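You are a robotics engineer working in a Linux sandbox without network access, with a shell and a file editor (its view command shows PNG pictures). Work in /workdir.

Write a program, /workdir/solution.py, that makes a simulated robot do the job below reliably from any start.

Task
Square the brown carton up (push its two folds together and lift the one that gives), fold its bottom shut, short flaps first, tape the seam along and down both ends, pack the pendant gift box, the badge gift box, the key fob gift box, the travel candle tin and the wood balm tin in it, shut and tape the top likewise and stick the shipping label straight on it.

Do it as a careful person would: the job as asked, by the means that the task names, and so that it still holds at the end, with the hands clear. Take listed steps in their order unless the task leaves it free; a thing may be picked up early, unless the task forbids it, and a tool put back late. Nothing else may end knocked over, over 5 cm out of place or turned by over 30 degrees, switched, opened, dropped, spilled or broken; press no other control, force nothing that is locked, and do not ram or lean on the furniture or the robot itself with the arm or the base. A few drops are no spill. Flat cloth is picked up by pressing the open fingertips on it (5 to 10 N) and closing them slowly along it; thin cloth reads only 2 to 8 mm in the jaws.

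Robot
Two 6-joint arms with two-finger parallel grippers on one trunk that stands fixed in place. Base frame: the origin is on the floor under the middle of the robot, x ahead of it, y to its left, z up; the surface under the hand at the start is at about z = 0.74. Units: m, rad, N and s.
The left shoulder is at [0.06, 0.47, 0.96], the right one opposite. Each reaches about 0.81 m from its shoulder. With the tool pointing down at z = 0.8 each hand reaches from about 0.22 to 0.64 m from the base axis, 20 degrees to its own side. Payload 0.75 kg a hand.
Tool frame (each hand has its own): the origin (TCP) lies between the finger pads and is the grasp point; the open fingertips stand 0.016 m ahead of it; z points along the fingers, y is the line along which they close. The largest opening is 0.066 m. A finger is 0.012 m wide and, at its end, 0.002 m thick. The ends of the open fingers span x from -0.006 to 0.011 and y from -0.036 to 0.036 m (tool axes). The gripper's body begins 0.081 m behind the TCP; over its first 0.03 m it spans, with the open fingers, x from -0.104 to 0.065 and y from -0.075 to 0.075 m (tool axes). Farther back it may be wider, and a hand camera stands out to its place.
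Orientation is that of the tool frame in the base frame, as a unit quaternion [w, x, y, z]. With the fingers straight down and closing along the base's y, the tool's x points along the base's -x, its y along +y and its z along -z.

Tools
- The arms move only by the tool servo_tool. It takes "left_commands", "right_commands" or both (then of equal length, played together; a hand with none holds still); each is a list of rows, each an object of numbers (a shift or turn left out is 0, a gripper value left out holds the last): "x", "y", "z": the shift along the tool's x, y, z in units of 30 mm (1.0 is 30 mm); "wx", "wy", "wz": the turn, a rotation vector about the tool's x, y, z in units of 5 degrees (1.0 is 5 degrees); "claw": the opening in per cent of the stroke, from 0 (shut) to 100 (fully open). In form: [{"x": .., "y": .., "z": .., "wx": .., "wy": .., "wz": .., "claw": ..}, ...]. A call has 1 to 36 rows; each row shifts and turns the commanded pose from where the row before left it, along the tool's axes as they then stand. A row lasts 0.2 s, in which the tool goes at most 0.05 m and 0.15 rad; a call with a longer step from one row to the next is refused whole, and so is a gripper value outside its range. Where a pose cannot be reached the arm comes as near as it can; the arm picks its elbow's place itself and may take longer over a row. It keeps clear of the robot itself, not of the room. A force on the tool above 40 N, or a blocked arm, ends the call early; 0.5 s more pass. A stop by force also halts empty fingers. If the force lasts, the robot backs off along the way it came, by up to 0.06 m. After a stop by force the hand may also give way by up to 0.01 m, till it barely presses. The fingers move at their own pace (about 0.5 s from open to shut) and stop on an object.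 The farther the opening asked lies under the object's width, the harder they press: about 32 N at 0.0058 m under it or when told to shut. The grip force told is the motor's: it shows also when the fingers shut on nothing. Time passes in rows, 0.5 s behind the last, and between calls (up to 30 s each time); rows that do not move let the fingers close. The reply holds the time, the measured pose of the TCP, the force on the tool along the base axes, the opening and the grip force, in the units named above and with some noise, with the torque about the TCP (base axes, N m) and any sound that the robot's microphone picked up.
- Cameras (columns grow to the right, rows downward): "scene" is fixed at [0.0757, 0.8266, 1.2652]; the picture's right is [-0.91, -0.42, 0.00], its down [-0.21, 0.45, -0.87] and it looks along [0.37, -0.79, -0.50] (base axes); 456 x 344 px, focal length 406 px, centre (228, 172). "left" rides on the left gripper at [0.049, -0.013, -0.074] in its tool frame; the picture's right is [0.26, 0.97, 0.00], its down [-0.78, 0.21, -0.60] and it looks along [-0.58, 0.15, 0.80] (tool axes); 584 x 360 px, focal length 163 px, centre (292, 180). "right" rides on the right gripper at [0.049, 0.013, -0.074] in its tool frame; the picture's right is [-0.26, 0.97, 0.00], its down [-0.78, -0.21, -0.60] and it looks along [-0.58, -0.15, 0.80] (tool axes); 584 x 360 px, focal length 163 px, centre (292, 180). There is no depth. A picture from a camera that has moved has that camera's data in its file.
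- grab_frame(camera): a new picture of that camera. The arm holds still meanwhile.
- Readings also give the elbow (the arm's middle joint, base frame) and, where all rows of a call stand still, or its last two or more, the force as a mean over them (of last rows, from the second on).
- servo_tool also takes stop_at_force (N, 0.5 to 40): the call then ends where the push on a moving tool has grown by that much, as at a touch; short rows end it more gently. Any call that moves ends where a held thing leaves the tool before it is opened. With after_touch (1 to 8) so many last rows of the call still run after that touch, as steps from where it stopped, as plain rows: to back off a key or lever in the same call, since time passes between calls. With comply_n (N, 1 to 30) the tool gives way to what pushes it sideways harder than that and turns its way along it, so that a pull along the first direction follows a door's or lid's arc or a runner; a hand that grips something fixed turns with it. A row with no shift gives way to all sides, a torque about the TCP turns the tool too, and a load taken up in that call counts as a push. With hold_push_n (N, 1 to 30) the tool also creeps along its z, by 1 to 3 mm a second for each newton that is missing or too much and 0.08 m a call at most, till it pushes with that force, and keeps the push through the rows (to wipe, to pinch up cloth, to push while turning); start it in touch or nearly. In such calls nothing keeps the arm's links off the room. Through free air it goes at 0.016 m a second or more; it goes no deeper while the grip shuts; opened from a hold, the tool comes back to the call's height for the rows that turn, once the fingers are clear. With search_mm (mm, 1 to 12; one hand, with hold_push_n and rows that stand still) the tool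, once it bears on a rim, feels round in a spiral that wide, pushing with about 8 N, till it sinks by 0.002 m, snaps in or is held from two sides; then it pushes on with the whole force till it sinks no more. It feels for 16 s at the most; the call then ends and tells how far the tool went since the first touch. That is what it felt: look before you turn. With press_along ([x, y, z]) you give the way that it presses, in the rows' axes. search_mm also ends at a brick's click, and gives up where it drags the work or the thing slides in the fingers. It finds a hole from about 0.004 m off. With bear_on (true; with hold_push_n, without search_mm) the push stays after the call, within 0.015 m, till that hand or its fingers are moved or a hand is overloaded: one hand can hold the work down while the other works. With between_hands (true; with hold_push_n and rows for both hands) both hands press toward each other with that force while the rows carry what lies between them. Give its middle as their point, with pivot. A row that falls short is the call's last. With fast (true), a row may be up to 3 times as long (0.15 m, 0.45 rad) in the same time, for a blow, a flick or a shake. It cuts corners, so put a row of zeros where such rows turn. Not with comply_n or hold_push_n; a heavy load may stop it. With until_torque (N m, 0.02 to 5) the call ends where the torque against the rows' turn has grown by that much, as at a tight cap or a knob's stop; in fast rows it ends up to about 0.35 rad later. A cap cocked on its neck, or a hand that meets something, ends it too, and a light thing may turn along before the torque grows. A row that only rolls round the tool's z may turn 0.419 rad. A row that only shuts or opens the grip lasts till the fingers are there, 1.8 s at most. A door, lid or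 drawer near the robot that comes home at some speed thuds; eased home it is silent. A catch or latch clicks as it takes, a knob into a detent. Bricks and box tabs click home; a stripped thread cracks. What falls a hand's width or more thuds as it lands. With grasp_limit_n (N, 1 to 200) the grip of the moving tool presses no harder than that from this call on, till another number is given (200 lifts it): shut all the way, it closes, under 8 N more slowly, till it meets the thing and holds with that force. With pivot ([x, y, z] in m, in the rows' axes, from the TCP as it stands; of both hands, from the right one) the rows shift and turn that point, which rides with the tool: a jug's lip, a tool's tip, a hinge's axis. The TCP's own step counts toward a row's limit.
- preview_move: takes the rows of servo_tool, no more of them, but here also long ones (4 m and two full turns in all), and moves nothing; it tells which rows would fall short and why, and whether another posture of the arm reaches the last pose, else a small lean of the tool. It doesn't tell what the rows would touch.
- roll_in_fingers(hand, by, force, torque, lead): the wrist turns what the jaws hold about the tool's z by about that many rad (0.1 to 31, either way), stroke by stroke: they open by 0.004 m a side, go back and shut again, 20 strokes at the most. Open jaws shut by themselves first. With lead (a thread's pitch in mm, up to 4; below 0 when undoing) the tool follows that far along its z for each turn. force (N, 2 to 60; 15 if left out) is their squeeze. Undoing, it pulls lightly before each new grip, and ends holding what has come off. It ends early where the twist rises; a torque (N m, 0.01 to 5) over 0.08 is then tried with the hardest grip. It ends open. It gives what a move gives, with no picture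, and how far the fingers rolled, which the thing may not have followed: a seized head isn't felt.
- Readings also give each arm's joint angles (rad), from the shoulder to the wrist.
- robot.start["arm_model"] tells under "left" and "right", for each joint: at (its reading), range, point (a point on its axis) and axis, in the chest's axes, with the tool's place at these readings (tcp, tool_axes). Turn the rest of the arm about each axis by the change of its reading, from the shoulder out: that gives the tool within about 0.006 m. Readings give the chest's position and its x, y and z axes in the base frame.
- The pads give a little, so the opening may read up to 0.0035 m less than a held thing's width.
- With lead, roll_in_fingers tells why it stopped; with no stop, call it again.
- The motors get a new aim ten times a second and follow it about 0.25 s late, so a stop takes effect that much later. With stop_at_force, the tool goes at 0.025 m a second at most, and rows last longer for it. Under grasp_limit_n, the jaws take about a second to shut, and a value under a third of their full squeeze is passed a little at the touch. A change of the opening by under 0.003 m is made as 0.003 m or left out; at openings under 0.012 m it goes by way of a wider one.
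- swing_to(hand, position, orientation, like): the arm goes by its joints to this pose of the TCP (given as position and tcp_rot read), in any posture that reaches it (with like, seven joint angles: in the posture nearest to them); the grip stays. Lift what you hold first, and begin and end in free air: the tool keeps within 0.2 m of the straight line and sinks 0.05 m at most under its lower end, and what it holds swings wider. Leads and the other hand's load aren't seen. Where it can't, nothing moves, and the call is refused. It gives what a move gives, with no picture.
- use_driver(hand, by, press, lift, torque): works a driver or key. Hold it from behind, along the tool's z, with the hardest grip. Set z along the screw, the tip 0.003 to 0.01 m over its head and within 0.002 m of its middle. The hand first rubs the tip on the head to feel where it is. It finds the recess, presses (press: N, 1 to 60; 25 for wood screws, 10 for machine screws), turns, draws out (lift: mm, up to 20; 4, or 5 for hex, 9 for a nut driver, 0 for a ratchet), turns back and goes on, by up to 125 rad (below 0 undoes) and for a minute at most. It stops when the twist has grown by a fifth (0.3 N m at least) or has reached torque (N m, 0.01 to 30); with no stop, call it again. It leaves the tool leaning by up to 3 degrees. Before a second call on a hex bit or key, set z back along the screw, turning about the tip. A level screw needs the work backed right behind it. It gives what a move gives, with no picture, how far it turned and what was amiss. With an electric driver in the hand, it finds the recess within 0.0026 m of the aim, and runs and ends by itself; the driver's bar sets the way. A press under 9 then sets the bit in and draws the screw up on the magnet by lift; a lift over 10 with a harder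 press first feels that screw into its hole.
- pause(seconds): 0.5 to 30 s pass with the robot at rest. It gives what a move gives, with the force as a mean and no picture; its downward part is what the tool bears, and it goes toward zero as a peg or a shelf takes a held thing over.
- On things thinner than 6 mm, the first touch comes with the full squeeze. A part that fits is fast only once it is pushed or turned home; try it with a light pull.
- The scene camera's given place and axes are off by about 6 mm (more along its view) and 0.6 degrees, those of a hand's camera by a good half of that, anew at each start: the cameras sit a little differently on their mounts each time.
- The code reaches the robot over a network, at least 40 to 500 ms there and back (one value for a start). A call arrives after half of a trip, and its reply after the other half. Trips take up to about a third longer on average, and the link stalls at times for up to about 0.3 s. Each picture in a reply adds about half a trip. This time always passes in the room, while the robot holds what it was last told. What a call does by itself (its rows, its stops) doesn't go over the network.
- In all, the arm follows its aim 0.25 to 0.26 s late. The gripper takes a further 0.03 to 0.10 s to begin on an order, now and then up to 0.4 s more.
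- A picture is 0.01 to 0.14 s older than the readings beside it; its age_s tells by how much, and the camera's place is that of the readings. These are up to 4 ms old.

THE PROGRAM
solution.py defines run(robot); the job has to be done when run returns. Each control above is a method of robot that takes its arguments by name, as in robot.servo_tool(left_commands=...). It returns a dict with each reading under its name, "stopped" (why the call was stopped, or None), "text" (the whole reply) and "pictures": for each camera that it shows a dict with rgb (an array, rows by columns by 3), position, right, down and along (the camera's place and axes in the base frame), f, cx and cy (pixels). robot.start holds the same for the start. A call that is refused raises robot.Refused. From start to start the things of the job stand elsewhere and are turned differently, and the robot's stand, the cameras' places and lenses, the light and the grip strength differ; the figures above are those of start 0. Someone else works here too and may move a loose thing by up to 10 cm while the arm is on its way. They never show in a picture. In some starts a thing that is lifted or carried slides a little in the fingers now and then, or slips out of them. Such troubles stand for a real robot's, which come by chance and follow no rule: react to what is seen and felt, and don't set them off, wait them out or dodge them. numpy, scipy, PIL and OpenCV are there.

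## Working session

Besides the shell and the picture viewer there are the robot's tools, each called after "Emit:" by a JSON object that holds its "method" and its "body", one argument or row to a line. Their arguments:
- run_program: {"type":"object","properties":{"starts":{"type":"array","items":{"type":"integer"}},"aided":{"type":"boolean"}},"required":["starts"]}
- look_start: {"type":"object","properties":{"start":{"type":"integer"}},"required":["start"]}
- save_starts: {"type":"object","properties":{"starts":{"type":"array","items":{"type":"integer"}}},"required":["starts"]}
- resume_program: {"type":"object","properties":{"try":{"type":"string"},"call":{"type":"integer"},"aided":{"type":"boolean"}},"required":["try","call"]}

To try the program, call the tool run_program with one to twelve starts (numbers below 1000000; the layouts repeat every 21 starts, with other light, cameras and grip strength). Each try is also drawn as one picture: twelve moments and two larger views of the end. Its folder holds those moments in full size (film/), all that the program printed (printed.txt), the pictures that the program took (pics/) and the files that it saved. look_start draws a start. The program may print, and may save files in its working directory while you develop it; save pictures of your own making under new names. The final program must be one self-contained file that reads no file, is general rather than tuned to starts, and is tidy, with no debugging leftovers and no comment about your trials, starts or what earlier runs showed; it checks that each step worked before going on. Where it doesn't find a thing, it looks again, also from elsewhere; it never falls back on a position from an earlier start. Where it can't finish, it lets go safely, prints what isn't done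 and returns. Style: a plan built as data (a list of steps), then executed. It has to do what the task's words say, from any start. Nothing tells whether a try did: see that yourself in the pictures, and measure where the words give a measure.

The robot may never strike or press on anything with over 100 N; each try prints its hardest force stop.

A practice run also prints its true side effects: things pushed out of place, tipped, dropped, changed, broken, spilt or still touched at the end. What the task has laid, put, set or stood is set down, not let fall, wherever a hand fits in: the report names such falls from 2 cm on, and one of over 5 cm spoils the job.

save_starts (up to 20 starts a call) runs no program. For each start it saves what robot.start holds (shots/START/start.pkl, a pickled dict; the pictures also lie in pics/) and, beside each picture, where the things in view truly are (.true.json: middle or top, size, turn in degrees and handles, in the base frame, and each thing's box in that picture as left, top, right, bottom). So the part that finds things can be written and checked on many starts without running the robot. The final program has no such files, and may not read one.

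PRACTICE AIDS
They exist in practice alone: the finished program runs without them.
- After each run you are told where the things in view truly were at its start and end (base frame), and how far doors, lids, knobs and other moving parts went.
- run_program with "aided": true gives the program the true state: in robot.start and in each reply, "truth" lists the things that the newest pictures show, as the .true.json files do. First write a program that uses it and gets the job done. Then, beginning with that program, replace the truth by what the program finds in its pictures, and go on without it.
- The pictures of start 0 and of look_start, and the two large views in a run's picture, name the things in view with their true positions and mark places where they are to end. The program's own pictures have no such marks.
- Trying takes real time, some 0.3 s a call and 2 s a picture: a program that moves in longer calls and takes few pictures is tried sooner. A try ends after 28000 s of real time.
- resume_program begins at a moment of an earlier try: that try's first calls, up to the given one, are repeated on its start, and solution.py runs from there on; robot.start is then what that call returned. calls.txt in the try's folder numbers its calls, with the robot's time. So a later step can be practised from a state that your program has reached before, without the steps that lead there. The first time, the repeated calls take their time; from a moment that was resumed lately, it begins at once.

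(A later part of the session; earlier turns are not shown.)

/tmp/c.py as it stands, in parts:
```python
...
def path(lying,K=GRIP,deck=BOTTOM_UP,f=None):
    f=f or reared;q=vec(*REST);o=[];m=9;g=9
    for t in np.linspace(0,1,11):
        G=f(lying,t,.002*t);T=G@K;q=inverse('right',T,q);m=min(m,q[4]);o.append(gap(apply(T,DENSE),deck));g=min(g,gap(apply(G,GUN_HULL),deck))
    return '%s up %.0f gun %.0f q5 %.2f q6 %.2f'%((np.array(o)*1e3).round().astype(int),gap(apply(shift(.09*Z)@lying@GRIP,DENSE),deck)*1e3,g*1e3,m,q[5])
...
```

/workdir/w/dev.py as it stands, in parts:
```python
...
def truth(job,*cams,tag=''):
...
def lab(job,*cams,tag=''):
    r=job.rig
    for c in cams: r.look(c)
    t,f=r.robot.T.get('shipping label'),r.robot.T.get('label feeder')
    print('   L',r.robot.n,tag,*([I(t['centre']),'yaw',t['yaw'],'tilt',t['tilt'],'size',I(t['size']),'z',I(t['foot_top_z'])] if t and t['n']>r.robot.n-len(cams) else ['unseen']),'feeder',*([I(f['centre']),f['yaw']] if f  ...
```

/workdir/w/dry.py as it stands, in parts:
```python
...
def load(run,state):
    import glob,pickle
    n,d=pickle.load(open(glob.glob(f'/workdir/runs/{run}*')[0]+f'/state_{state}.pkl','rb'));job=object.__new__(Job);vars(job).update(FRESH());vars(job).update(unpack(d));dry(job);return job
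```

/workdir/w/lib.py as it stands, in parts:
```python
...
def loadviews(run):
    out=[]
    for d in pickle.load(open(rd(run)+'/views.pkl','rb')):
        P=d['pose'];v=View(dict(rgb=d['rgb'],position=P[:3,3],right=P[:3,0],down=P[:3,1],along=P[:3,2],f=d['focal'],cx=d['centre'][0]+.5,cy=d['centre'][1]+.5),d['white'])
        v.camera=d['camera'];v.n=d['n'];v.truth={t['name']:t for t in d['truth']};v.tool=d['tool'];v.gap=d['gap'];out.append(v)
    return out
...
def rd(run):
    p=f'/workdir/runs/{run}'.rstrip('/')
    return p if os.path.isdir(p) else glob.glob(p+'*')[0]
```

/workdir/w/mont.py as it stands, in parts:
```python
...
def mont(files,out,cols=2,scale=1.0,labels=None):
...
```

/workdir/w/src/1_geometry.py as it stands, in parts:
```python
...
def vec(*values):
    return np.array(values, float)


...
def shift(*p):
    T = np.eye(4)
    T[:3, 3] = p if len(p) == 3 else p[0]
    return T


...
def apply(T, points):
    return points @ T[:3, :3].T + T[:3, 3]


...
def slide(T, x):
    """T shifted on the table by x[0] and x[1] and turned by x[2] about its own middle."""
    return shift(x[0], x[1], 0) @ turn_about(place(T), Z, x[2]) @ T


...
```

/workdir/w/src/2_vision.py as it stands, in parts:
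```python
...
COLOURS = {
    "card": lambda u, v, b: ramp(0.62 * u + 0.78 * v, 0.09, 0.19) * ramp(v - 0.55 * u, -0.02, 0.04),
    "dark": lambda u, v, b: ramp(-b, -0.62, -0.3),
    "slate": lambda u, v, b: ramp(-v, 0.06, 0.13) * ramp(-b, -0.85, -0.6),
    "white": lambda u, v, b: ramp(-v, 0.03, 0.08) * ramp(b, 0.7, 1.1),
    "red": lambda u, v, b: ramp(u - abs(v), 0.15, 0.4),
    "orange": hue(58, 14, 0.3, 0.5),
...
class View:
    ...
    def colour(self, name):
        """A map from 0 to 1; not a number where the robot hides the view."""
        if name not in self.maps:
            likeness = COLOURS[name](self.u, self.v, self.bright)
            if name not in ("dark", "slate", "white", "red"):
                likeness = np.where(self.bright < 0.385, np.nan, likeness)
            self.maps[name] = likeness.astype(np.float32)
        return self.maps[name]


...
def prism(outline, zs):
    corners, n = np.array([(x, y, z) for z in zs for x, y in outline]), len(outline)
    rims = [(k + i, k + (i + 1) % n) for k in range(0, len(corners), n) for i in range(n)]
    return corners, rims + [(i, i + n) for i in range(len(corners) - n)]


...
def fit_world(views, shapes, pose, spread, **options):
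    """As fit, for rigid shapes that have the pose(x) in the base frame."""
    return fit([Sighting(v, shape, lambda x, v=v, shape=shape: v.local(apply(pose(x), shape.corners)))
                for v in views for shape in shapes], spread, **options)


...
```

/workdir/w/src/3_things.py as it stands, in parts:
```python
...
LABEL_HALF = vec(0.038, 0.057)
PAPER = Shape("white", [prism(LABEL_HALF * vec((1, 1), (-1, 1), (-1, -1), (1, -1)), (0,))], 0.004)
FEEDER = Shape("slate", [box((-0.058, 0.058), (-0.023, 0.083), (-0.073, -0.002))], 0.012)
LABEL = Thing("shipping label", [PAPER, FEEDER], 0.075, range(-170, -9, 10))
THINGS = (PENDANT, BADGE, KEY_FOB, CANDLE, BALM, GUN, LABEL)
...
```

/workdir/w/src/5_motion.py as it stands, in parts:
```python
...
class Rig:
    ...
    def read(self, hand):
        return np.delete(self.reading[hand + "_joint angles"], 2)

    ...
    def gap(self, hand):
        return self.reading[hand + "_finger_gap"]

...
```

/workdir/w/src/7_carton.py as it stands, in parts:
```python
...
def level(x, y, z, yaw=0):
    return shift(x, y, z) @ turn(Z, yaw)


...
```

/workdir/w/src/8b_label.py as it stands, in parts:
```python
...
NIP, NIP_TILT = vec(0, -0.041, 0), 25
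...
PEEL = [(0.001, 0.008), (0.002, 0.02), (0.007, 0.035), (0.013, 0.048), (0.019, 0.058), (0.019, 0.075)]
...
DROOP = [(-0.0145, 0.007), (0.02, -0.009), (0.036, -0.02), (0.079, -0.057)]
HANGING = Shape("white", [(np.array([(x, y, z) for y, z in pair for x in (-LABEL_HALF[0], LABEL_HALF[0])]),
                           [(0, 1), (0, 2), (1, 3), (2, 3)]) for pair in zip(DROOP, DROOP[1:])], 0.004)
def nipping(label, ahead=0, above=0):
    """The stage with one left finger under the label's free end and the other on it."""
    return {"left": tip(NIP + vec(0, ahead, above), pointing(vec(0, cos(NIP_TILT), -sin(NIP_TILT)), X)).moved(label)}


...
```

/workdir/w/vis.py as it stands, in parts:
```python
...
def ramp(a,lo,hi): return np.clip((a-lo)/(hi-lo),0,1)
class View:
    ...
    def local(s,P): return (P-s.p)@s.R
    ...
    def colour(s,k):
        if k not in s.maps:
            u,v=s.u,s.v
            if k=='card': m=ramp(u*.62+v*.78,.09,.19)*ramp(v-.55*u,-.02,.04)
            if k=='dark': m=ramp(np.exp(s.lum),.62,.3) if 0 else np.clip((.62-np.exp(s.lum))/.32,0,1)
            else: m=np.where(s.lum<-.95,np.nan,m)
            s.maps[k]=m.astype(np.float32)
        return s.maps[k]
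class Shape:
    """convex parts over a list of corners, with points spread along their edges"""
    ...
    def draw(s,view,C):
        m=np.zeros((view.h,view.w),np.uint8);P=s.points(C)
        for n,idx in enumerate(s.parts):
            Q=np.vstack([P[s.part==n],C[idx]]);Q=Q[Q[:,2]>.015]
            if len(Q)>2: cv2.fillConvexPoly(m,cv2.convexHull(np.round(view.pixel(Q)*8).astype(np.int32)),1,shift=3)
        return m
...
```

```bash
cd /workdir; tail -c 2500 runs/109_start44/printed.txt; cat > /tmp/a.py <<'E'
exec(open('/workdir/w/lib.py').read())
V=loadviews('109_start44')
for v in V:
    if v.n>690: print(v.n,v.camera,v.gap,[ (k,t['centre'],t['yaw'],t['tilt']) for k,t in v.truth.items() if 'label' in k])
ims=[v.rgb[...,::-1] for v in V if v.n in (719,766,805) ]
pre=[v for v in V if v.n>690 and v.camera=='right']
print([v.n for v in pre])
E
python3 /tmp/a.py; cat w/mont.py
```

```text
 [0] m1.00 m1.00 h5.1 h9.0 h5.8 h6.6 span 2 m0.91 [1] >> 101  front [0.416, -0.016, 0.742] yaw -5.0 tilt 0 est [416.  -13.1 742. ] -5.2 78 w 78.2
 z2,0 m1.06 [2] >> 116  c 381,-3,866 y-1 e -1,2,-0 0.1 w 89.0
 m0.92 [3] >> 135  c 408,-88,866 y47 e 1,2,-0 0.7 w 88.8
 | -8 -8(-3)(-3) / 9 / m0.91 [4]R42/f4/g21.8 R28/f1/g21.8 R4/f4/g21.8 R7/f5/g21.9 R24/f4/g22.1 R43/f3/g22.1  m0.86 [5] m0.87 [6] z-0,1 m0.90 [7] z-1,-0 m0.93 [8] >> 343  c 362,43,792 y-0 e -2,2,1 -0.5 w 87.6 lb 94
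 m0.83 [9]   low 0.96 0 m0.76   shows 0.79 I penda t 0 31,-3,-35 [10]   low 0.75 0 m0.76   shows 0.84 I badge t 0 -35,-5,-32 [11]    # MOVED key fob g 407 484,300,751 -106.0 -> 408 444,347,751 -106.0
   low 0.00 0Could not pack the key fob gift box: the key fob gift box has been moved.
   FAILED at call 412 ['pack:1591', 'pick:1574']
 >> 413  c 359,41,792 y-1 e -1,1,1 -0.7 w 87.6 lb 94 ft -36 bt -39
 m0.86   low 0.72 0 m0.74   shows 0.75 I key f t 0 -26,-2,-5 [12]   low 1.03 1 m0.74   shows 0.95 I trave t 0 42,-2,-3 [13]   low 0.93 0 m0.84   shows 0.77 I wood  t 0 -20,4,18 [14] >> 508  c 359,40,792 y-1 e -0,1,1 -1.0 w 87.6 lb 94 ft -36 bt -39
 m0.81 [15] >> 527  c 411,-86,792 y47 e -0,1,0 -0.8 w 87.6 lb 94 lt 96 ft -36 bt -39 rb 95
 | / / m0.86 [16]R43/f4/g21.9 R27/f3/g21.9 R13/f2/g21.9 R8/f4/g21.9 R24/f4/g21.9 R44/f3/g21.9  m0.88 [17]   feeder 0.86 m0.86   hanging [-1.6  3.9  0.2 -0.5] 0.31
Could not lay the label on: the label is not in the hand.
   FAILED at call 719 ['lay_label:1717', 'aim_label:1688']
 >> 720  c 408,-88,792 y47 e 0,1,1 0.4 w 87.5 lt 96
 m0.87   feeder 0.75 m0.89   hanging [-0.4  3.   0.1 -3.9] 0.55
   hanging [-2.8  3.7 -0.7 -0.6] 0.33
Could not lay the label on: the label is not in the hand.
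   FAILED at call 766 ['lay_label:1717', 'aim_label:1688']
 >> 767  c 408,-88,792 y47 e 0,1,1 0.4 w 87.5 lt 96
 m0.88   feeder 0.77 m0.87   hanging [-1.1  2.4 -0.4 -0.3] 0.17
Could not lay the label on: the label is not in the hand.
   FAILED at call 805 ['lay_label:1717', 'aim_label:1688']
 >> 806  c 408,-88,792 y47 e -0,-0,1 0.1 w 87.5 lt 96
GAVE UP
691 left {'left': 0.0658, 'right': 0.0659} [('shipping label', [0.675, 0.254, 0.815], -87.0, 0)]
692 right {'left': 0.0658, 'right': 0.0659} [('shipping label', [0.675, 0.254, 0.815], -87.0, 0)]
695 left {'left': 0.0658, 'right': 0.0659} [('shipping label', [0.675, 0.254, 0.815], -87.0, 0), ('label feeder', [0.701, 0.255, 0.777], -87.0, 0)]
699 left {'left': 0.0658, 'right': 0.0659} [('shipping label', [0.675, 0.254, 0.815], -87.0, 0), ('label feeder', [0.701, 0.255, 0.777], -87.0, 0)]
711 right {'left': 0.0003, 'right': 0.0659} [('shipping label', [0.665, 0.255, 0.928], -87.0, 39), ('label feeder', [0.701, 0.255, 0.777], -87.0, 0)]
712 scene {'left': 0.0003, 'right': 0.0659} [('shipping label', [0.665, 0.255, 0.928], -87.0, 39), ('label feeder', [0.701, 0.255, 0.777], -87.0, 0)]
719 right {'left': 0.0003, 'right': 0.0659} [('shipping label', [0.439, -0.074, 0.895], -133.0, 39), ('label feeder', [0.701, 0.255, 0.777], -87.0, 0)]
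720 scene {'left': 0.0003, 'right': 0.0659} [('shipping label', [0.439, -0.074, 0.895], -133.0, 39), ('label feeder', [0.701, 0.255, 0.777], -87.0, 0)]
739 left {'left': 0.0654, 'right': 0.0659} [('shipping label', [0.676, 0.256, 0.816], -87.0, 1)]
740 right {'left': 0.0654, 'right': 0.0659} [('shipping label', [0.676, 0.256, 0.816], -87.0, 1)]
741 scene {'left': 0.0654, 'right': 0.0659} [('shipping label', [0.676, 0.256, 0.816], -87.0, 1)]
743 left {'left': 0.0654, 'right': 0.0659} [('shipping label', [0.676, 0.256, 0.816], -87.0, 1), ('label feeder', [0.701, 0.255, 0.777], -87.0, 0)]
747 left {'left': 0.0654, 'right': 0.0659} [('shipping label', [0.676, 0.256, 0.816], -87.0, 1), ('label feeder', [0.701, 0.255, 0.777], -87.0, 0)]
753 right {'left': 0.0, 'right': 0.0659} [('shipping label', [0.663, 0.257, 0.932], -88.0, 39), ('label feeder', [0.701, 0.255, 0.777], -87.0, 0)]
754 scene {'left': 0.0, 'right': 0.0659} [('shipping label', [0.663, 0.257, 0.931], -88.0, 39), ('label feeder', [0.701, 0.255, 0.777], -87.0, 0)]
761 right {'left': 0.0, 'right': 0.0659} [('shipping label', [0.437, -0.072, 0.894], -133.0, 39), ('label feeder', [0.701, 0.255, 0.777], -87.0, 0)]
766 right {'left': 0.0, 'right': 0.0659} [('shipping label', [0.438, -0.075, 0.894], -133.0, 39), ('label feeder', [0.701, 0.255, 0.777], -87.0, 0)]
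767 scene {'left': 0.0, 'right': 0.0659} [('shipping label', [0.438, -0.075, 0.895], -133.0, 39), ('label feeder', [0.701, 0.255, 0.777], -87.0, 0)]
786 left {'left': 0.0659, 'right': 0.0659} [('shipping label', [0.674, 0.256, 0.815], -88.0, 0)]
787 right {'left': 0.0659, 'right': 0.0659} [('shipping label', [0.674, 0.256, 0.815], -88.0, 0)]
788 scene {'left': 0.0659, 'right': 0.0659} [('shipping label', [0.674, 0.256, 0.815], -88.0, 0)]
790 left {'left': 0.0659, 'right': 0.0659} [('shipping label', [0.674, 0.256, 0.815], -88.0, 0), ('label feeder', [0.701, 0.255, 0.777], -87.0, 0)]
794 left {'left': 0.0659, 'right': 0.0659} [('shipping label', [0.674, 0.256, 0.815], -88.0, 0), ('label feeder', [0.701, 0.255, 0.777], -87.0, 0)]
800 right {'left': 0.0002, 'right': 0.0659} [('shipping label', [0.663, 0.257, 0.93], -88.0, 39), ('label feeder', [0.701, 0.255, 0.777], -88.0, 0)]
801 scene {'left': 0.0002, 'right': 0.0659} [('shipping label', [0.663, 0.257, 0.93], -88.0, 39), ('label feeder', [0.701, 0.255, 0.777], -88.0, 0)]
805 right {'left': 0.0002, 'right': 0.0659} [('shipping label', [0.438, -0.075, 0.898], -134.0, 38), ('label feeder', [0.701, 0.255, 0.777], -88.0, 0)]
806 scene {'left': 0.0002, 'right': 0.0659} [('shipping label', [0.439, -0.075, 0.898], -133.0, 38), ('label feeder', [0.701, 0.255, 0.777], -88.0, 0)]
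[692, 711, 719, 740, 753, 761, 766, 787, 800, 805]
import sys,cv2,numpy as np
def mont(files,out,cols=2,scale=1.0,labels=None):
    ims=[cv2.imread(f) if isinstance(f,str) else f for f in files]
    ims=[cv2.resize(i,None,fx=scale,fy=scale,interpolation=cv2.INTER_CUBIC if scale>1 else cv2.INTER_AREA) for i in ims]
    h=max(i.shape[0] for i in ims);w=max(i.shape[1] for i in ims)
    rows=(len(ims)+cols-1)//cols
    M=np.zeros((rows*h,cols*w,3),np.uint8)
    for k,i in enumerate(ims):
        r,c=divmod(k,cols);M[r*h:r*h+i.shape[0],c*w:c*w+i.shape[1]]=i
        l=labels[k] if labels else (files[k][-24:] if isinstance(files[k],str) else str(k))
        cv2.putText(M,l,(c*w+3,r*h+12),0,0.42,(0,0,0),3);cv2.putText(M,l,(c*w+3,r*h+12),0,0.42,(0,255,255),1)
    cv2.imwrite(out,M)
if __name__=='__main__':
    mont(sys.argv[4:],sys.argv[1],int(sys.argv[2]),float(sys.argv[3]))
```

```bash
cd /workdir; cat > /tmp/a.py <<'E'
exec(open('/workdir/w/lib.py').read())
ims=[]
for run,ns in (('109_start44',(719,761)),('109_start25',None)):
    V=loadviews(run)
    if ns is None:
        ns=[v.n for v in V if v.camera=='right' and v.gap['left']<.003 and v.n>640 and 'shipping label' in v.truth and v.truth['shipping label']['centre'][0]<.5][:1]
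    for v in V:
        if v.n in ns:
            ims.append(v.rgb[...,::-1]); ims.append(cv2.cvtColor((np.nan_to_num(v.colour('white'))*255).astype(np.uint8),cv2.COLOR_GRAY2BGR))
mont(ims,'/workdir/w/a.png',2,1.2)
E
python3 /tmp/a.py; grep -h -o "hanging.*" runs/10[69]_*/printed.txt | awk '{print $NF}' | sort | tr '\n' ' '; grep -h -o "lying.*" runs/10[69]_*/printed.txt | awk '{print $NF}' | sort | tr '\n' ' '
```

```text
0.17 0.31 0.33 0.55 0.63 0.69 0.84 0.88 1.00 1.00 1.00 1.00 1.00 1.00 1.00 1.00 1.00 1.00 1.00 1.00 1.00 1.00 1.00 1.00 1.00 1.00 1.00 1.00 1.00 1.00 1.00 1.00 1.00 1.02 1.02 0.89 1.00 1.00 1.00 1.00 1.00 1.00 1.00 1.00 1.00 1.00 1.00 1.00 1.00 1.00 1.00 1.00 1.00 1.00 1.00 1.00 1.00 1.00 1.00 1.00 1.00 1.00 1.00 1.00 1.00 1.00 1.00 1.00 1.00 1.00 1.00 1.00 1.00 
```

View /workdir/w/a.png

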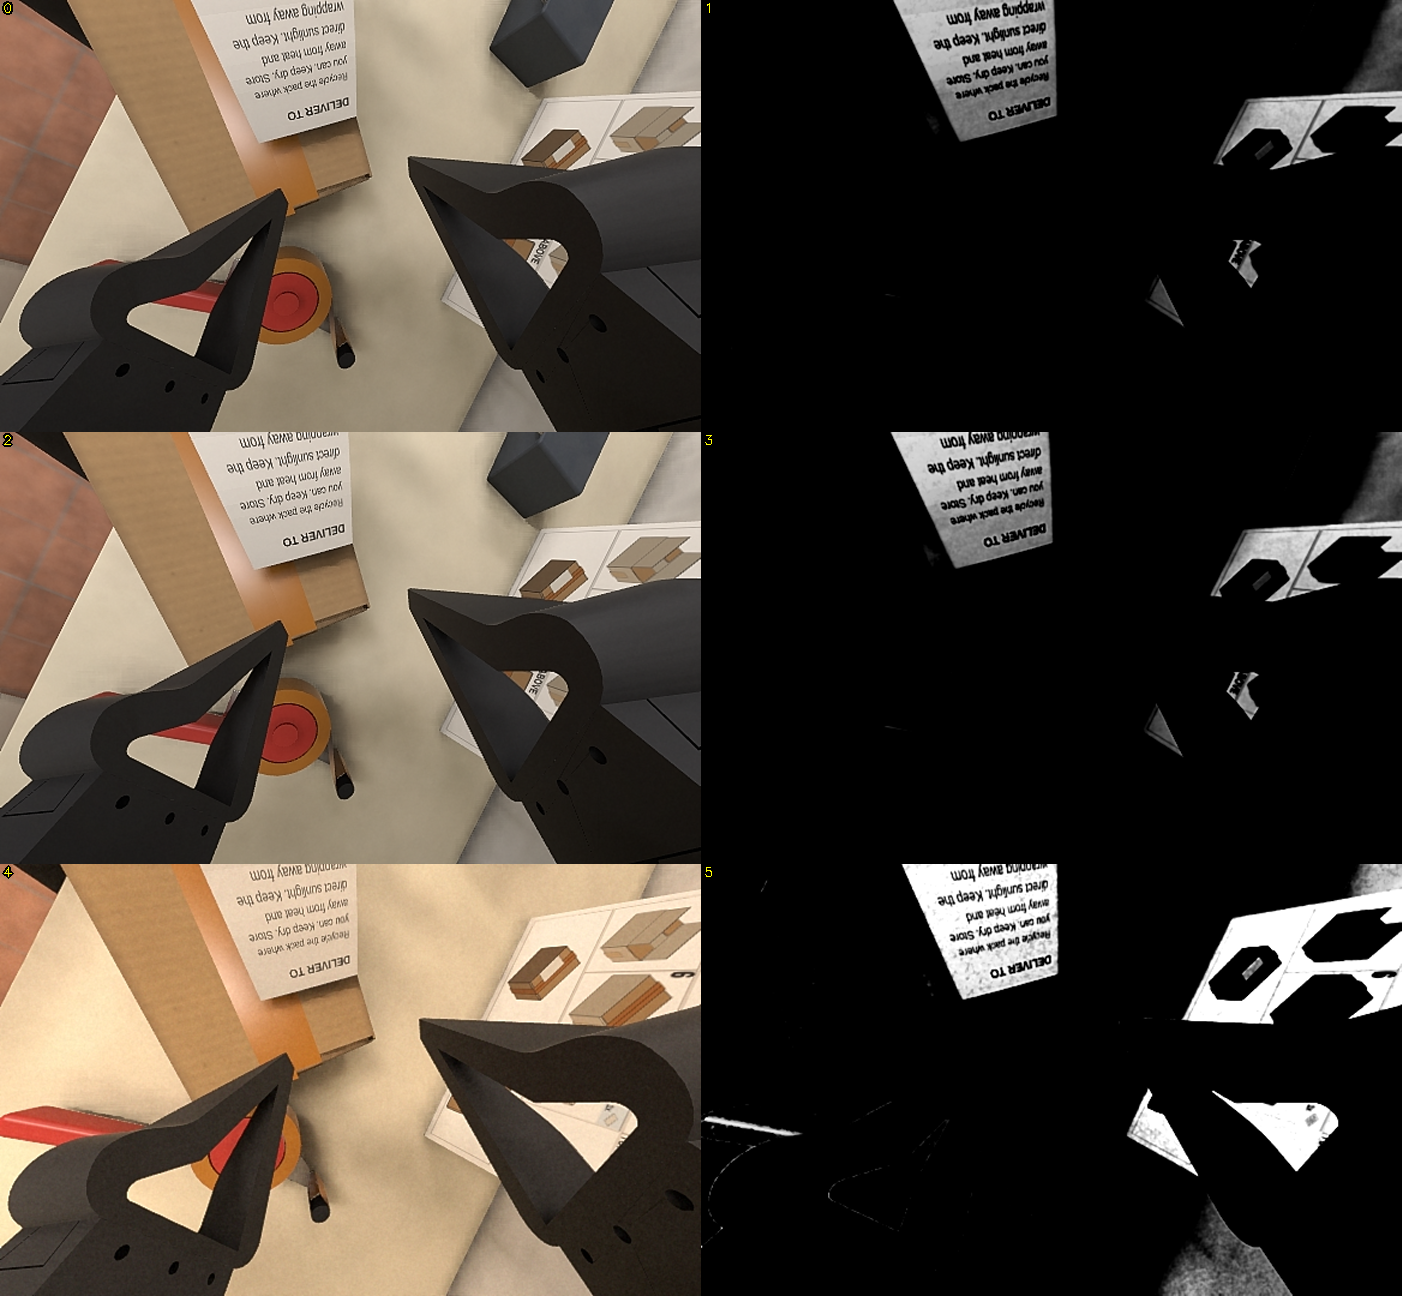

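```bash
cd /workdir; cat > /tmp/a.py <<'E'
exec(open('/workdir/w/lib.py').read())
import glob
for d in sorted(glob.glob('/workdir/runs/10[269]_*')):
    if not os.path.exists(d+'/views.pkl'): continue
    raw=pickle.load(open(d+'/views.pkl','rb'))
    sel=[r for r in raw if r['camera']=='right' and r['gap']['left']<.003 and any(t['name']=='shipping label' and t['centre'][0]<.5 and 30<t['tilt']<50 for t in r['truth'])]
    if not sel: continue
    r=sel[0];P=r['pose'];v=View(dict(rgb=r['rgb'],position=P[:3,3],right=P[:3,0],down=P[:3,1],along=P[:3,2],f=r['focal'],cx=r['centre'][0]+.5,cy=r['centre'][1]+.5),r['white'])
    # label frame from left tool
    T=r['tool']['left'];lab=T@inv(nipping(np.eye(4),*PEEL[-1])['left'].pose);hover=lab@shift(NIP+vec(0,*PEEL[-1]))
    m=HANGING.draw(v,v.local(apply(hover,HANGING.corners)));m=cv2.erode(m,np.ones((15,15)))>0
    b=v.bright[m];sel2=m&(v.bright>np.percentile(b,50))
    ring=(cv2.dilate(m.astype(np.uint8),np.ones((55,55)))>0)&~(cv2.dilate(m.astype(np.uint8),np.ones((35,35)))>0)
    print(os.path.basename(d),'b %.2f u %.3f v %.3f sv %.3f'%(np.median(v.bright[sel2]),np.median(v.u[sel2]),np.median(v.v[sel2]),np.std(v.v[sel2])),' ring v',np.percentile(v.v[ring],[2,10,50]),'u',np.percentile(v.u[ring],[2,10,50]))
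E
python3 /tmp/a.py
```

```text
106_start12 b 1.17 u -0.027 v -0.081 sv 0.003  ring v [-0.03  0.    0.18] u [-0.   -0.    0.15]
106_start22 b 1.21 u -0.026 v -0.082 sv 0.003  ring v [-0.02  0.01  0.19] u [-0.    0.    0.14]
106_start24 b 1.10 u -0.029 v -0.080 sv 0.003  ring v [-0.04  0.    0.13] u [-0.01 -0.    0.14]
106_start42 b 1.10 u -0.031 v -0.097 sv 0.006  ring v [-0.02 -0.01  0.17] u [-0.01 -0.    0.14]
106_start44 b 1.02 u -0.025 v -0.080 sv 0.003  ring v [-0.02  0.01  0.19] u [0.   0.   0.15]
106_start45 b 1.13 u -0.029 v -0.078 sv 0.005  ring v [-0.03  0.    0.18] u [-0.    0.    0.15]
106_start50 b 1.16 u -0.030 v -0.086 sv 0.006  ring v [-0.01  0.01  0.18] u [-0.01 -0.    0.14]
106_start51 b 1.08 u -0.030 v -0.083 sv 0.003  ring v [-0.02  0.    0.19] u [-0.   -0.    0.14]
109_start25 b 1.13 u -0.028 v -0.086 sv 0.006  ring v [-0.02 -0.    0.18] u [-0.01  0.    0.14]
109_start26 b 1.11 u -0.028 v -0.084 sv 0.006  ring v [-0.    0.    0.19] u [-0.01  0.    0.15]
109_start27 b 1.02 u -0.030 v -0.080 sv 0.004  ring v [0.   0.01 0.19] u [-0.    0.    0.14]
109_start28 b 1.17 u -0.029 v -0.081 sv 0.004  ring v [0.   0.01 0.19] u [-0.    0.    0.15]
109_start34 b 1.18 u -0.028 v -0.078 sv 0.003  ring v [-0.02  0.    0.17] u [-0.    0.    0.14]
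109_start35 b 1.14 u -0.023 v -0.082 sv 0.004  ring v [-0.03 -0.    0.1 ] u [0.   0.   0.15]
109_start36 b 1.06 u -0.026 v -0.078 sv 0.003  ring v [0.   0.01 0.19] u [0.   0.   0.15]
109_start37 b 1.17 u -0.029 v -0.085 sv 0.004  ring v [-0.01  0.    0.18] u [-0.    0.    0.15]
109_start38 b 1.11 u -0.026 v -0.079 sv 0.005  ring v [0.01 0.01 0.19] u [-0.    0.    0.14]
109_start39 b 1.06 u -0.025 v -0.078 sv 0.005  ring v [0.   0.01 0.19] u [-0.    0.    0.15]
109_start41 b 1.11 u -0.027 v -0.080 sv 0.006  ring v [-0.    0.01  0.18] u [-0.01  0.    0.14]
109_start44 b 0.98 u -0.025 v -0.080 sv 0.003  ring v [0.01 0.01 0.19] u [0.   0.01 0.15]
```

```bash
cd /workdir; cat > /tmp/a.py <<'E'
exec(open('/workdir/w/lib.py').read())
import glob
COLOURS['paper']=lambda u,v,b: ramp(-v,.02,.065)*ramp(b,.45,.7)
def colour(self,name):
    if name not in self.maps: self.maps[name]=COLOURS[name](self.u,self.v,self.bright).astype(np.float32)
    return self.maps[name]
View.colour=colour
def mk(r):
    P=r['pose'];return View(dict(rgb=r['rgb'],position=P[:3,3],right=P[:3,0],down=P[:3,1],along=P[:3,2],f=r['focal'],cx=r['centre'][0]+.5,cy=r['centre'][1]+.5),r['white'])
for d in sorted(glob.glob('/workdir/runs/10[269]_*')):
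    if not os.path.exists(d+'/views.pkl'): continue
    raw=pickle.load(open(d+'/views.pkl','rb'))
    sel=[r for r in raw if r['camera']=='right' and r['gap']['left']<.003 and any(t['name']=='shipping label' and t['centre'][0]<.5 and 30<t['tilt']<50 for t in r['truth'])]
    if not sel: continue
    o=[]
    r=sel[0];v=mk(r)
    T=r['tool']['left'];lab=T@inv(nipping(np.eye(4),*PEEL[-1])['left'].pose);hover=lab@shift(NIP+vec(0,*PEEL[-1]))
    for c in ('white','paper'):
        HANGING.colour=c
        res=fit_world([v],[HANGING],lambda x: shift(x[3]*Z)@slide(hover,x),(0.012,0.012,8,0.004))
        o.append('%s %.2f'%(res.x*vec(1e3,1e3,1,1e3),res.share))
    sel=[r for r in raw if r['camera']=='right' and any(t['name']=='shipping label' and t['centre'][0]<.5 and t['tilt']<5 for t in r['truth'])]
    if sel:
        r=sel[-1];v=mk(r);t=[t for t in r['truth'] if t['name']=='shipping label'][0]
        ex=level(*t['centre'],t['yaw'])
        for c in ('white','paper'):
            PAPER.colour=c
            res=fit_world([v],[PAPER],lambda x: slide(ex,x),(0.012,0.012,6))
            o.append('%s %.2f'%(res.x*vec(1e3,1e3,1),res.share))
    print(os.path.basename(d),*o,sep=' | ')
E
python3 /tmp/a.py
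```

```text
106_start12 | [-0.41  7.82  0.03 -1.39] 1.00 | [ 0.03  7.37 -0.1  -0.39] 1.00 | [-0.16 -6.05 -0.08] 1.00 | [-0.19 -6.02 -0.05] 1.00
106_start22 | [-1.26  1.93 -0.58 -1.27] 1.02 | [-0.91  1.58 -0.77 -0.19] 1.00 | [ 2.68  1.48 -0.04] 1.00 | [ 2.67  1.52 -0.01] 1.00
106_start24 | [-2.63 -2.5   0.08 -4.69] 1.00 | [-1.89 -3.12 -0.25 -3.18] 1.00 | [ 1.24 -1.13  0.25] 1.00 | [ 1.22 -1.12  0.28] 1.00
106_start42 | [ 1.87 -2.02 -0.05 -2.42] 1.00 | [ 2.27 -2.38 -0.29 -1.28] 1.00 | [-4.36 -3.65 -0.33] 1.00 | [-4.4  -3.59 -0.37] 1.00
106_start44 | [ 1.47  2.08  0.13 -3.51] 0.59 | [ 1.81  1.99 -0.36 -3.26] 1.02 | [-0.89  1.64 -0.21] 1.00 | [-1.    1.69 -0.2 ] 1.00
106_start45 | [-2.22 -1.04 -0.03 -4.7 ] 1.00 | [-2.12 -1.24 -0.11 -3.88] 1.00 | [-0.64 -1.55  0.32] 1.00 | [-0.64 -1.54  0.33] 1.00
106_start50 | [ 1.03  2.78  0.06 -2.21] 1.00 | [ 1.37  2.43 -0.02 -1.26] 1.00 | [ 0.29 -0.04  0.63] 1.00 | [ 0.25 -0.03  0.64] 1.00
106_start51 | [ 1.79  3.72  0.28 -2.81] 1.00 | [ 2.23  3.38 -0.   -1.62] 1.00 | [ 2.9  -0.86  0.49] 1.00 | [ 2.9  -0.83  0.52] 1.00
109_start25 | [-0.27  4.39  0.24 -3.85] 1.00 | [ 0.08  4.21 -0.06 -3.01] 1.02 | [-6.48 -1.82  0.24] 1.00 | [-6.51 -1.8   0.25] 1.00
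109_start26 | [ 0.69  2.71  0.12 -3.14] 1.00 | [ 0.9   2.47  0.02 -2.47] 1.00 | [3.16 3.61 0.28] 1.00 | [3.11 3.64 0.26] 1.00
109_start27 | [ 0.69  0.09 -0.37 -4.63] 1.00 | [ 0.95 -0.21 -0.51 -3.56] 1.00 | [ 1.25 -2.6  -0.43] 1.00 | [ 1.13 -2.54 -0.44] 1.00
109_start28 | [ 0.97  2.4   0.45 -3.24] 1.00 | [ 1.23  2.13  0.29 -2.67] 1.00 | [-3.15 -1.48  0.12] 1.00 | [-3.2  -1.49  0.13] 1.00
109_start34 | [ 0.07  4.13 -0.09 -3.38] 1.00 | [ 0.45  3.57 -0.17 -2.27] 1.00 | [ 1.84 -2.15  0.08] 1.00 | [ 1.84 -2.16  0.07] 1.00
109_start35 | [ 0.37  3.82 -0.07 -3.22] 1.00 | [ 0.68  3.43 -0.15 -2.31] 1.00 | [1.55 2.23 0.56] 1.00 | [1.48 2.27 0.57] 1.00
109_start36 | [ 0.53  4.94  0.11 -2.7 ] 1.00 | [ 0.79  4.59 -0.02 -1.56] 1.00 | [-1.29  0.51  0.1 ] 1.00 | [-1.35  0.58  0.09] 1.00
109_start37 | [-2.9   5.47 -0.19 -2.13] 1.00 | [-2.48  5.17 -0.38 -1.25] 1.00 | [ 3.06 -2.58 -0.2 ] 1.00 | [ 2.95 -2.52 -0.19] 1.00
109_start38 | [ 1.58  4.03  0.28 -2.98] 1.02 | [ 1.8   3.82  0.12 -2.  ] 1.00 | [13.36  1.49  0.22] 1.00 | [13.31  1.52  0.25] 1.00
109_start39 | [ 1.06  3.68 -0.   -3.12] 1.00 | [ 1.36  3.16  0.02 -2.  ] 1.00 | [-5.17  2.53 -0.36] 1.00 | [-5.19  2.56 -0.36] 1.00
109_start41 | [ 0.75  1.53 -0.39 -3.22] 1.00 | [ 1.13  1.15 -0.52 -2.19] 1.00 | [2.27 3.48 0.08] 1.00 | [2.23 3.5  0.08] 1.00
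109_start44 | [-0.72  3.1   0.33 -0.34] 0.33 | [ 2.31  0.73 -0.35 -2.09] 1.00
```

```bash
cd /workdir; cat > /tmp/e.py <<'E'
import sys;sys.path.insert(0,'/workdir/w');from rep import *
rep('2_','''    "red": lambda''','''    "paper": lambda u, v, b: ramp(-v, 0.02, 0.065) * ramp(b, 0.45, 0.7),
    "red": lambda''','("dark", "slate", "white", "red")','("dark", "slate", "white", "paper", "red")')
rep('3_','''PAPER = Shape("white", [prism(LABEL_HALF * vec((1, 1), (-1, 1), (-1, -1), (1, -1)), (0,))], 0.004)''','''SHEET = prism(LABEL_HALF * vec((1, 1), (-1, 1), (-1, -1), (1, -1)), (0,))
PAPER = Shape("paper", [SHEET], 0.004)''','[PAPER, FEEDER]','[Shape("white", [SHEET], 0.004), FEEDER]')
rep('8b','HANGING = Shape("white"','HANGING = Shape("paper"')
E
python3 /tmp/e.py; tail -c 900 runs/109_start38/printed.txt; echo; echo ======; tail -c 2200 runs/109_start37/printed.txt; grep -n -i "left the tool" runs/109_start37/calls.txt | cut -c1-200
```

```text
31,-1,-35 [10]   low 0.61 0 m0.77   shows 0.88 I badge t 0 -35,-2,-32 [11]   low 0.69 0 m0.75   shows 0.77 I key f t 0 -31,-2,-5 [12]   low 1.00 0 m0.74   shows 0.96 I trave t 0 39,-2,-3 [13]   low 0.90 0 m0.78   shows 0.73 I wood  t 0 -21,0,18 [14] >> 484  c 347,42,792 y-1 e 12,4,1 -0.9 w 87.5 lb 95 ft -37 bt -39
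 m0.84 [15] >> 503  c 399,-83,792 y45 e 10,-10,0 -0.6 w 87.5 lb 94 lt 96 ft -37 bt -38 rb 95 rt 96
 | / / m0.88 [16]R45/f1/g21.7 R25/f3/g21.7 R11/f2/g21.7 6/f4/g22.3 R8/f4/g22.6 R24/f5/g23.2 R44/f3/g23.2  m0.92 [17]   feeder 0.95 m0.92   hanging [-1.   3.  -0.3 -3.4] 1.00
   hanging [ 2.   0.9  0.6 -4.7] 1.00
 [18]   lying [ 4.4 -0.1  0.6] 1.00
 m0.88   lying [ 4.6 -2.   0.9] 1.00
   L 731  425,-64,845 yaw -135.0 tilt 0 size 76,114,0 z 844,845 feeder 566,340,777 -90.0 tip 350,158,1030 miss 0,-2,-0 F -3,2,0 g66.1
 [19] >> 732  c 398,-84,792 y45 e 11,-9,1 -0.8 w 87.5 lt 96 rt 96

======
 [0] m1.01 m1.01 h5.7 h9.0 h7.2 span 4 m0.92 [1] >> 96  front [0.41, -0.012, 0.742] yaw -4.0 tilt 0 est [412.1 -13.2 742. ] -4.1 77 w 77.2
 z3,1 m0.99 [2] >> 109  c 381,3,866 y-1 e 2,-1,-0 -0.4 w 91.2
 m0.90 [3] >> 128  c 405,-84,866 y46 e 1,-2,-0 0.5 w 88.2 rb 99
 | / / m0.87 [4]R46/f4/g21.8 R26/f4/g21.8 R-0/f3/g21.8 R5/f5/g21.8 R26/f4/g22.1 R43/f4/g22.1  m0.89 [5] m0.98 [6] z3,3 m0.88 [7] z2,3 m0.90 [8] >> 335  c 359,49,792 y-1 e 1,-2,1 -0.3 w 87.5 lb 95
 m0.82 [9]   low 1.00 0 m0.73   shows 0.83 I penda t 0 36,-1,-35 [10]   low 1.00 0 m0.76   shows 0.80 I badge t 0 -37,4,-32 [11]   low 1.00 0 m0.71   shows 0.81 I key f t 0 -26,3,-5 [12]   low 1.07 0 m0.73   shows 0.96 I trave t 0 39,1,-3 [13]   low 0.83 1 m0.77   shows 0.79 I wood  t 0 -21,9,18 [14] >> 481  c 357,50,792 y-2 e 1,0,1 -0.6 w 87.5 lb 94 ft -37 bt -39
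 m0.81 [15] >> 500  c 411,-82,792 y46 e 0,-2,0 -0.4 w 87.5 lb 94 ft -37 bt -39 rb 95
 | / / m0.87 [16]R44/f3/g21.8 R26/f4/g21.8 R9/f3/g21.8 R6/f4/g21.8 R25/f4/g21.8 R44/f4/g22.1     # 656 STOP row 1 (right hand): the held thing left the tool; the commanded pose is no
Could not tape the top: the tape gun has slipped from the hand.
   FAILED at call 659 ['tape:1513', 'lay_strip:1482', 'put_gun_back:1340', 'see_gun:1302']
 >> 660  c 407,-82,792 y49 e -2,-3,1 -1.7 w 87.5 rb 95
 m0.87 m0.93 [17]   feeder 0.96 m0.89   hanging [-2.8  5.4 -0.5 -2.3] 1.00
   hanging [ 0.9 -0.1  0.5 -0.9] 1.00
 [18]   lying [ 0.7 -1.6  0.4] 1.00
 m0.86   lying [ 1.5 -3.3  0.8] 1.00
   L 732  428,-59,845 yaw -130.0 tilt 0 size 76,114,0 z 844,845 feeder 566,340,777 -90.0 tip 351,157,1030 miss 1,-3,-0 F -4,4,-1 g65.6
 [19] >> 733  c 407,-80,792 y49 e 0,-3,1 -0.4 w 87.5
```

```bash
cd /workdir; cat w/lg.py; python3 w/lg.py 109_start37 640 668 r; sed -n 645,668p runs/109_start37/calls.txt | cut -c1-200
```

```text
exec(open('/workdir/w/lib.py').read())
run,a,b=sys.argv[1],int(sys.argv[2]),int(sys.argv[3]);hs=sys.argv[4] if len(sys.argv)>4 else 'lr'
d=rd(run)
tm={int(l.split()[0]):float(l.split()[1]) for l in open(d+'/calls.txt') if l[0].isdigit()}
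for e in pickle.load(open(d+'/log.pkl','rb')):
    if a<=e['n']<=b and e['h'][0] in hs:
        T=forward(e['h'],e['got']);G=forward(e['h'],e['q'])
        print(e['n'],tm.get(e['n']),e['h'][0],(place(T)*1e3).round(),'miss',((place(T)-place(G))*1e3).round(),np.degrees(rotvec(T@inv(G))).round(1),'push',np.round(e['push'],0),'F',np.round(e['F'],0),e.get('gap',''))
640 979.0 r [214.  98. 923.] miss [-1. -1. -7.] [ 0.1  0.3 -0. ] push [ 1. -1. -0.] F [-2.  5. -8.] 21.8
641 979.8 r [214.  98. 924.] miss [-1. -1. -8.] [ 0.1  0.3 -0.3] push [ 2. -2. -0.] F [-2.  8. -9.] 21.8
642 980.7 r [214.  97. 924.] miss [-1. -2. -9.] [ 0.1  0.3 -0.3] push [ 2. -2. -0.] F [-3.  6. -9.] 21.8
643 981.8 r [214.  97. 926.] miss [-1. -2. -8.] [ 0.1  0.3 -0.3] push [ 3. -3. -0.] F [-5.  9. -8.] 22.1
644 983.0 r [207. 105. 933.] miss [-2.  0. -1.] [0.3 0.2 0.2] push [0. 0. 0.] F [  1. -10.  -2.] 22.1
645 985.4 r [244.  73. 963.] miss [-1.  1. -5.] [-0.4  0.2 -0.1] push [0. 0. 0.] F [ 1. 11. -6.] 22.1
646 987.5 r [ 244.   74. 1063.] miss [-1.  3. -5.] [-0.3  0.1  0.1] push [0. 0. 0.] F [-2.  2. -9.] 22.1
647 988.6 r [ 243.   75. 1092.] miss [-2.  3. -5.] [-0.2  0.4  0.2] push [0. 0. 0.] F [-0.  2. -8.] 22.1
651 999.0 r [ 567. -220. 1063.] miss [ 1.  1. -0.] [ 0.2  0.3 -0.2] push [0. 0. 0.] F [-7. -2. -6.] 22.1
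653 1003.8 r [ 467. -304.  965.] miss [3. 2. 1.] [-0.   0.8 -0.1] push [0. 0. 0.] F [ 8.  1. -6.] 21.8
655 1005.5 r [ 464. -308.  919.] miss [3. 1. 3.] [ 0.2 -0.7  0.7] push [0. 0. 0.] F [ 0. -1.  2.] 9.3
659 1015.3 r [ 409. -300.  791.] miss [ 9.  3. 12.] [ 0.8 -2.4 -0.5] push [0. 0. 0.] F [-5. -3. 21.] 0.0
666 1022.0 r [ 409. -297.  793.] miss [0. 3. 2.] [ 0.  -0.5  0.7] push [0. 0. 0.] F [-1.  2.  1.] 65.9
667 1023.1 r [ 399. -300.  803.] miss [-1.  1. -0.] [-0.2 -0.3  0.1] push [0. 0. 0.] F [ 3.  3. -5.] 65.9
668 1024.4 r [ 399. -300.  844.] miss [-1.  1.  1.] [-0.2 -0.1  0.1] push [0. 0. 0.] F [-0.  0. -4.] 65.9
645 985.4 s servo_tool
646 987.5 s servo_tool
647 988.6 s servo_tool
648 989.7 s servo_tool
649 991.5 s servo_tool
650 994.7 s servo_tool
651 999.0 s servo_tool
652 999.2 s grab_frame
653 1003.8 s servo_tool
654 1004.0 s grab_frame
655 1005.5 s servo_tool
656 1006.6 s servo_tool
657 1007.5 s swing_to
658 1008.4 s swing_to
659 1015.3 s servo_tool
660 1015.4 s grab_frame
661 1016.4 s swing_to
662 1017.7 s servo_tool
663 1018.5 s servo_tool
664 1019.5 s swing_to
665 1020.4 s swing_to
666 1022.0 s servo_tool
667 1023.1 s servo_tool
668 1024.4 s servo_tool
```

```bash
cd /workdir; cat > /tmp/a.py <<'E'
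exec(open('/workdir/w/lib.py').read())
V=loadviews('109_start37')
ims=[];lab=[]
for v in V:
    if 630<v.n<700 or 520<v.n<570:
        t=v.truth.get('red tape gun')
        print(v.n,v.camera,v.gap,t and (t['centre'],t['yaw'],t['tilt'],t['handles'],t['foot_top_z']))
    if v.n in (652,654,660) or (680<v.n<692 and v.camera=='right'): ims.append(v.rgb[...,::-1]);lab.append(str(v.n))
mont(ims,'/workdir/w/a.png',2,1.2,lab)
for e in pickle.load(open(rd('109_start37')+'/log.pkl','rb')):
    if 650<e['n']<670 and 'red tape gun' in e['truth']: print(e['n'],e['gap'],e['gf'],e['truth']['red tape gun'])
E
python3 /tmp/a.py; ls runs/109_start37 runs/109_start37/film
```

```text
538 left {'left': 0.0656, 'right': 0.0659} ([0.448, -0.283, 0.769], 5.0, 0, [[0.357, -0.309, 0.769]], [0.74, 0.798])
539 right {'left': 0.0656, 'right': 0.0659} ([0.448, -0.283, 0.769], 5.0, 0, [[0.357, -0.309, 0.769]], [0.74, 0.798])
540 scene {'left': 0.0656, 'right': 0.0659} ([0.448, -0.283, 0.769], 5.0, 0, [[0.357, -0.309, 0.769]], [0.74, 0.798])
547 right {'left': 0.0589, 'right': 0.0659} ([0.448, -0.283, 0.769], 5.0, 0, [[0.357, -0.309, 0.769]], [0.74, 0.798])
555 right {'left': 0.0589, 'right': 0.0218} ([0.448, -0.284, 0.769], 5.0, 0, [[0.357, -0.31, 0.769]], [0.74, 0.798])
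558 right {'left': 0.0589, 'right': 0.0218} ([0.502, -0.304, 0.939], -3.0, 67, [[0.427, -0.31, 0.998]], [0.781, 1.098])
562 right {'left': 0.0589, 'right': 0.0218} ([0.607, -0.264, 0.847], 138.0, 89, [[0.654, -0.307, 0.917]], [0.704, 0.99])
635 right {'left': 0.0, 'right': 0.0218} ([0.241, 0.07, 0.921], -42.0, 90, [[0.175, 0.129, 0.956]], [0.786, 1.056])
652 right {'left': 0.0, 'right': 0.0221} ([0.575, -0.231, 1.016], 57.0, 94, [[0.558, -0.225, 1.109]], [0.86, 1.172])
654 right {'left': 0.0, 'right': 0.0218} ([0.51, -0.299, 0.941], 0.0, 70, [[0.437, -0.308, 1.001]], [0.781, 1.101])
660 scene {'left': 0.0, 'right': 0.0} ([0.466, -0.339, 0.767], -15.0, 174, [[0.38, -0.299, 0.761]], [0.725, 0.81])
675 left {'left': 0.0659, 'right': 0.0659} ([0.473, -0.359, 0.767], -6.0, 176, [[0.383, -0.331, 0.761]], [0.727, 0.808])
676 right {'left': 0.0659, 'right': 0.0659} ([0.473, -0.359, 0.767], -6.0, 176, [[0.383, -0.331, 0.761]], [0.727, 0.808])
677 scene {'left': 0.0659, 'right': 0.0659} ([0.473, -0.359, 0.767], -6.0, 176, [[0.383, -0.331, 0.761]], [0.727, 0.808])
679 left {'left': 0.0659, 'right': 0.0659} ([0.473, -0.359, 0.767], -6.0, 176, [[0.383, -0.331, 0.761]], [0.727, 0.808])
680 right {'left': 0.0659, 'right': 0.0659} ([0.473, -0.359, 0.767], -6.0, 176, [[0.383, -0.331, 0.761]], [0.727, 0.808])
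682 left {'left': 0.0659, 'right': 0.0659} ([0.473, -0.359, 0.767], -6.0, 176, [[0.383, -0.331, 0.761]], [0.727, 0.808])
683 right {'left': 0.0659, 'right': 0.0659} ([0.473, -0.359, 0.767], -6.0, 176, [[0.383, -0.331, 0.761]], [0.727, 0.808])
686 left {'left': 0.0659, 'right': 0.0659} ([0.473, -0.359, 0.767], -6.0, 176, [[0.383, -0.331, 0.761]], [0.727, 0.808])
690 left {'left': 0.0659, 'right': 0.0659} ([0.473, -0.359, 0.767], -6.0, 176, [[0.383, -0.331, 0.761]], [0.727, 0.808])
696 right {'left': 0.0003, 'right': 0.0659} ([0.473, -0.359, 0.767], -6.0, 176, [[0.383, -0.331, 0.761]], [0.727, 0.808])
697 scene {'left': 0.0003, 'right': 0.0659} ([0.473, -0.359, 0.767], -6.0, 176, [[0.383, -0.331, 0.761]], [0.727, 0.808])
651 22.1 33.5 {'name': 'red tape gun', 'centre': [0.574, -0.232, 1.018], 'size': [0.307, 0.125, 0.058], 'yaw': 85.0, 'tilt': 92, 'foot_top_z': [0.862, 1.173], 'handles': [[0.561, -0.224, 1.111]]}
653 21.8 33.0 {'name': 'red tape gun', 'centre': [0.51, -0.299, 0.941], 'size': [0.307, 0.125, 0.058], 'yaw': 0.0, 'tilt': 70, 'foot_top_z': [0.781, 1.101], 'handles': [[0.437, -0.307, 1.001]]}
655 9.3 0.0 {'name': 'red tape gun', 'centre': [0.514, -0.262, 0.803], 'size': [0.307, 0.125, 0.058], 'yaw': -32.0, 'tilt': 12, 'foot_top_z': [0.74, 0.866], 'handles': [[0.427, -0.228, 0.82]]}
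659 0.0 19.3 {'name': 'red tape gun', 'centre': [0.466, -0.339, 0.767], 'size': [0.307, 0.125, 0.058], 'yaw': -15.0, 'tilt': 174, 'foot_top_z': [0.725, 0.81], 'handles': [[0.38, -0.299, 0.761]]}
662 65.9 0.1 {'name': 'red tape gun', 'centre': [0.466, -0.339, 0.767], 'size': [0.307, 0.125, 0.058], 'yaw': -15.0, 'tilt': 174, 'foot_top_z': [0.725, 0.81], 'handles': [[0.38, -0.299, 0.761]]}
663 65.9 0.1 {'name': 'red tape gun', 'centre': [0.466, -0.339, 0.767], 'size': [0.307, 0.125, 0.058], 'yaw': -15.0, 'tilt': 174, 'foot_top_z': [0.725, 0.81], 'handles': [[0.38, -0.299, 0.761]]}
666 65.9 0.1 {'name': 'red tape gun', 'centre': [0.474, -0.359, 0.767], 'size': [0.307, 0.125, 0.058], 'yaw': -6.0, 'tilt': 176, 'foot_top_z': [0.727, 0.808], 'handles': [[0.383, -0.331, 0.761]]}
667 65.9 0.1 {'name': 'red tape gun', 'centre': [0.473, -0.359, 0.767], 'size': [0.307, 0.125, 0.058], 'yaw': -6.0, 'tilt': 176, 'foot_top_z': [0.727, 0.808], 'handles': [[0.383, -0.331, 0.761]]}
668 65.9 0.1 {'name': 'red tape gun', 'centre': [0.473, -0.359, 0.767], 'size': [0.307, 0.125, 0.058], 'yaw': -6.0, 'tilt': 176, 'foot_top_z': [0.727, 0.808], 'handles': [[0.383, -0.331, 0.761]]}
669 65.9 0.0 {'name': 'red tape gun', 'centre': [0.473, -0.359, 0.767], 'size': [0.307, 0.125, 0.058], 'yaw': -6.0, 'tilt': 176, 'foot_top_z': [0.727, 0.808], 'handles': [[0.383, -0.331, 0.761]]}
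runs/109_start37:
calls.txt
film
film.png
log.pkl
pics
printed.txt
solution.py
state_1.pkl
state_10.pkl
state_11.pkl
state_12.pkl
state_13.pkl
state_14.pkl
state_15.pkl
state_16.pkl
state_17.pkl
state_18.pkl
state_19.pkl
state_2.pkl
state_20.pkl
state_3.pkl
state_4.pkl
state_5.pkl
state_6.pkl
state_7.pkl
state_8.pkl
state_9.pkl
views.pkl

runs/109_start37/film:
00_0s.png
01_58s.png
02_124s.png
03_183s.png
04_284s.png
05_437s.png
06_570s.png
07_665s.png
08_748s.png
09_846s.png
10_1067s.png
11_1154s.png
```

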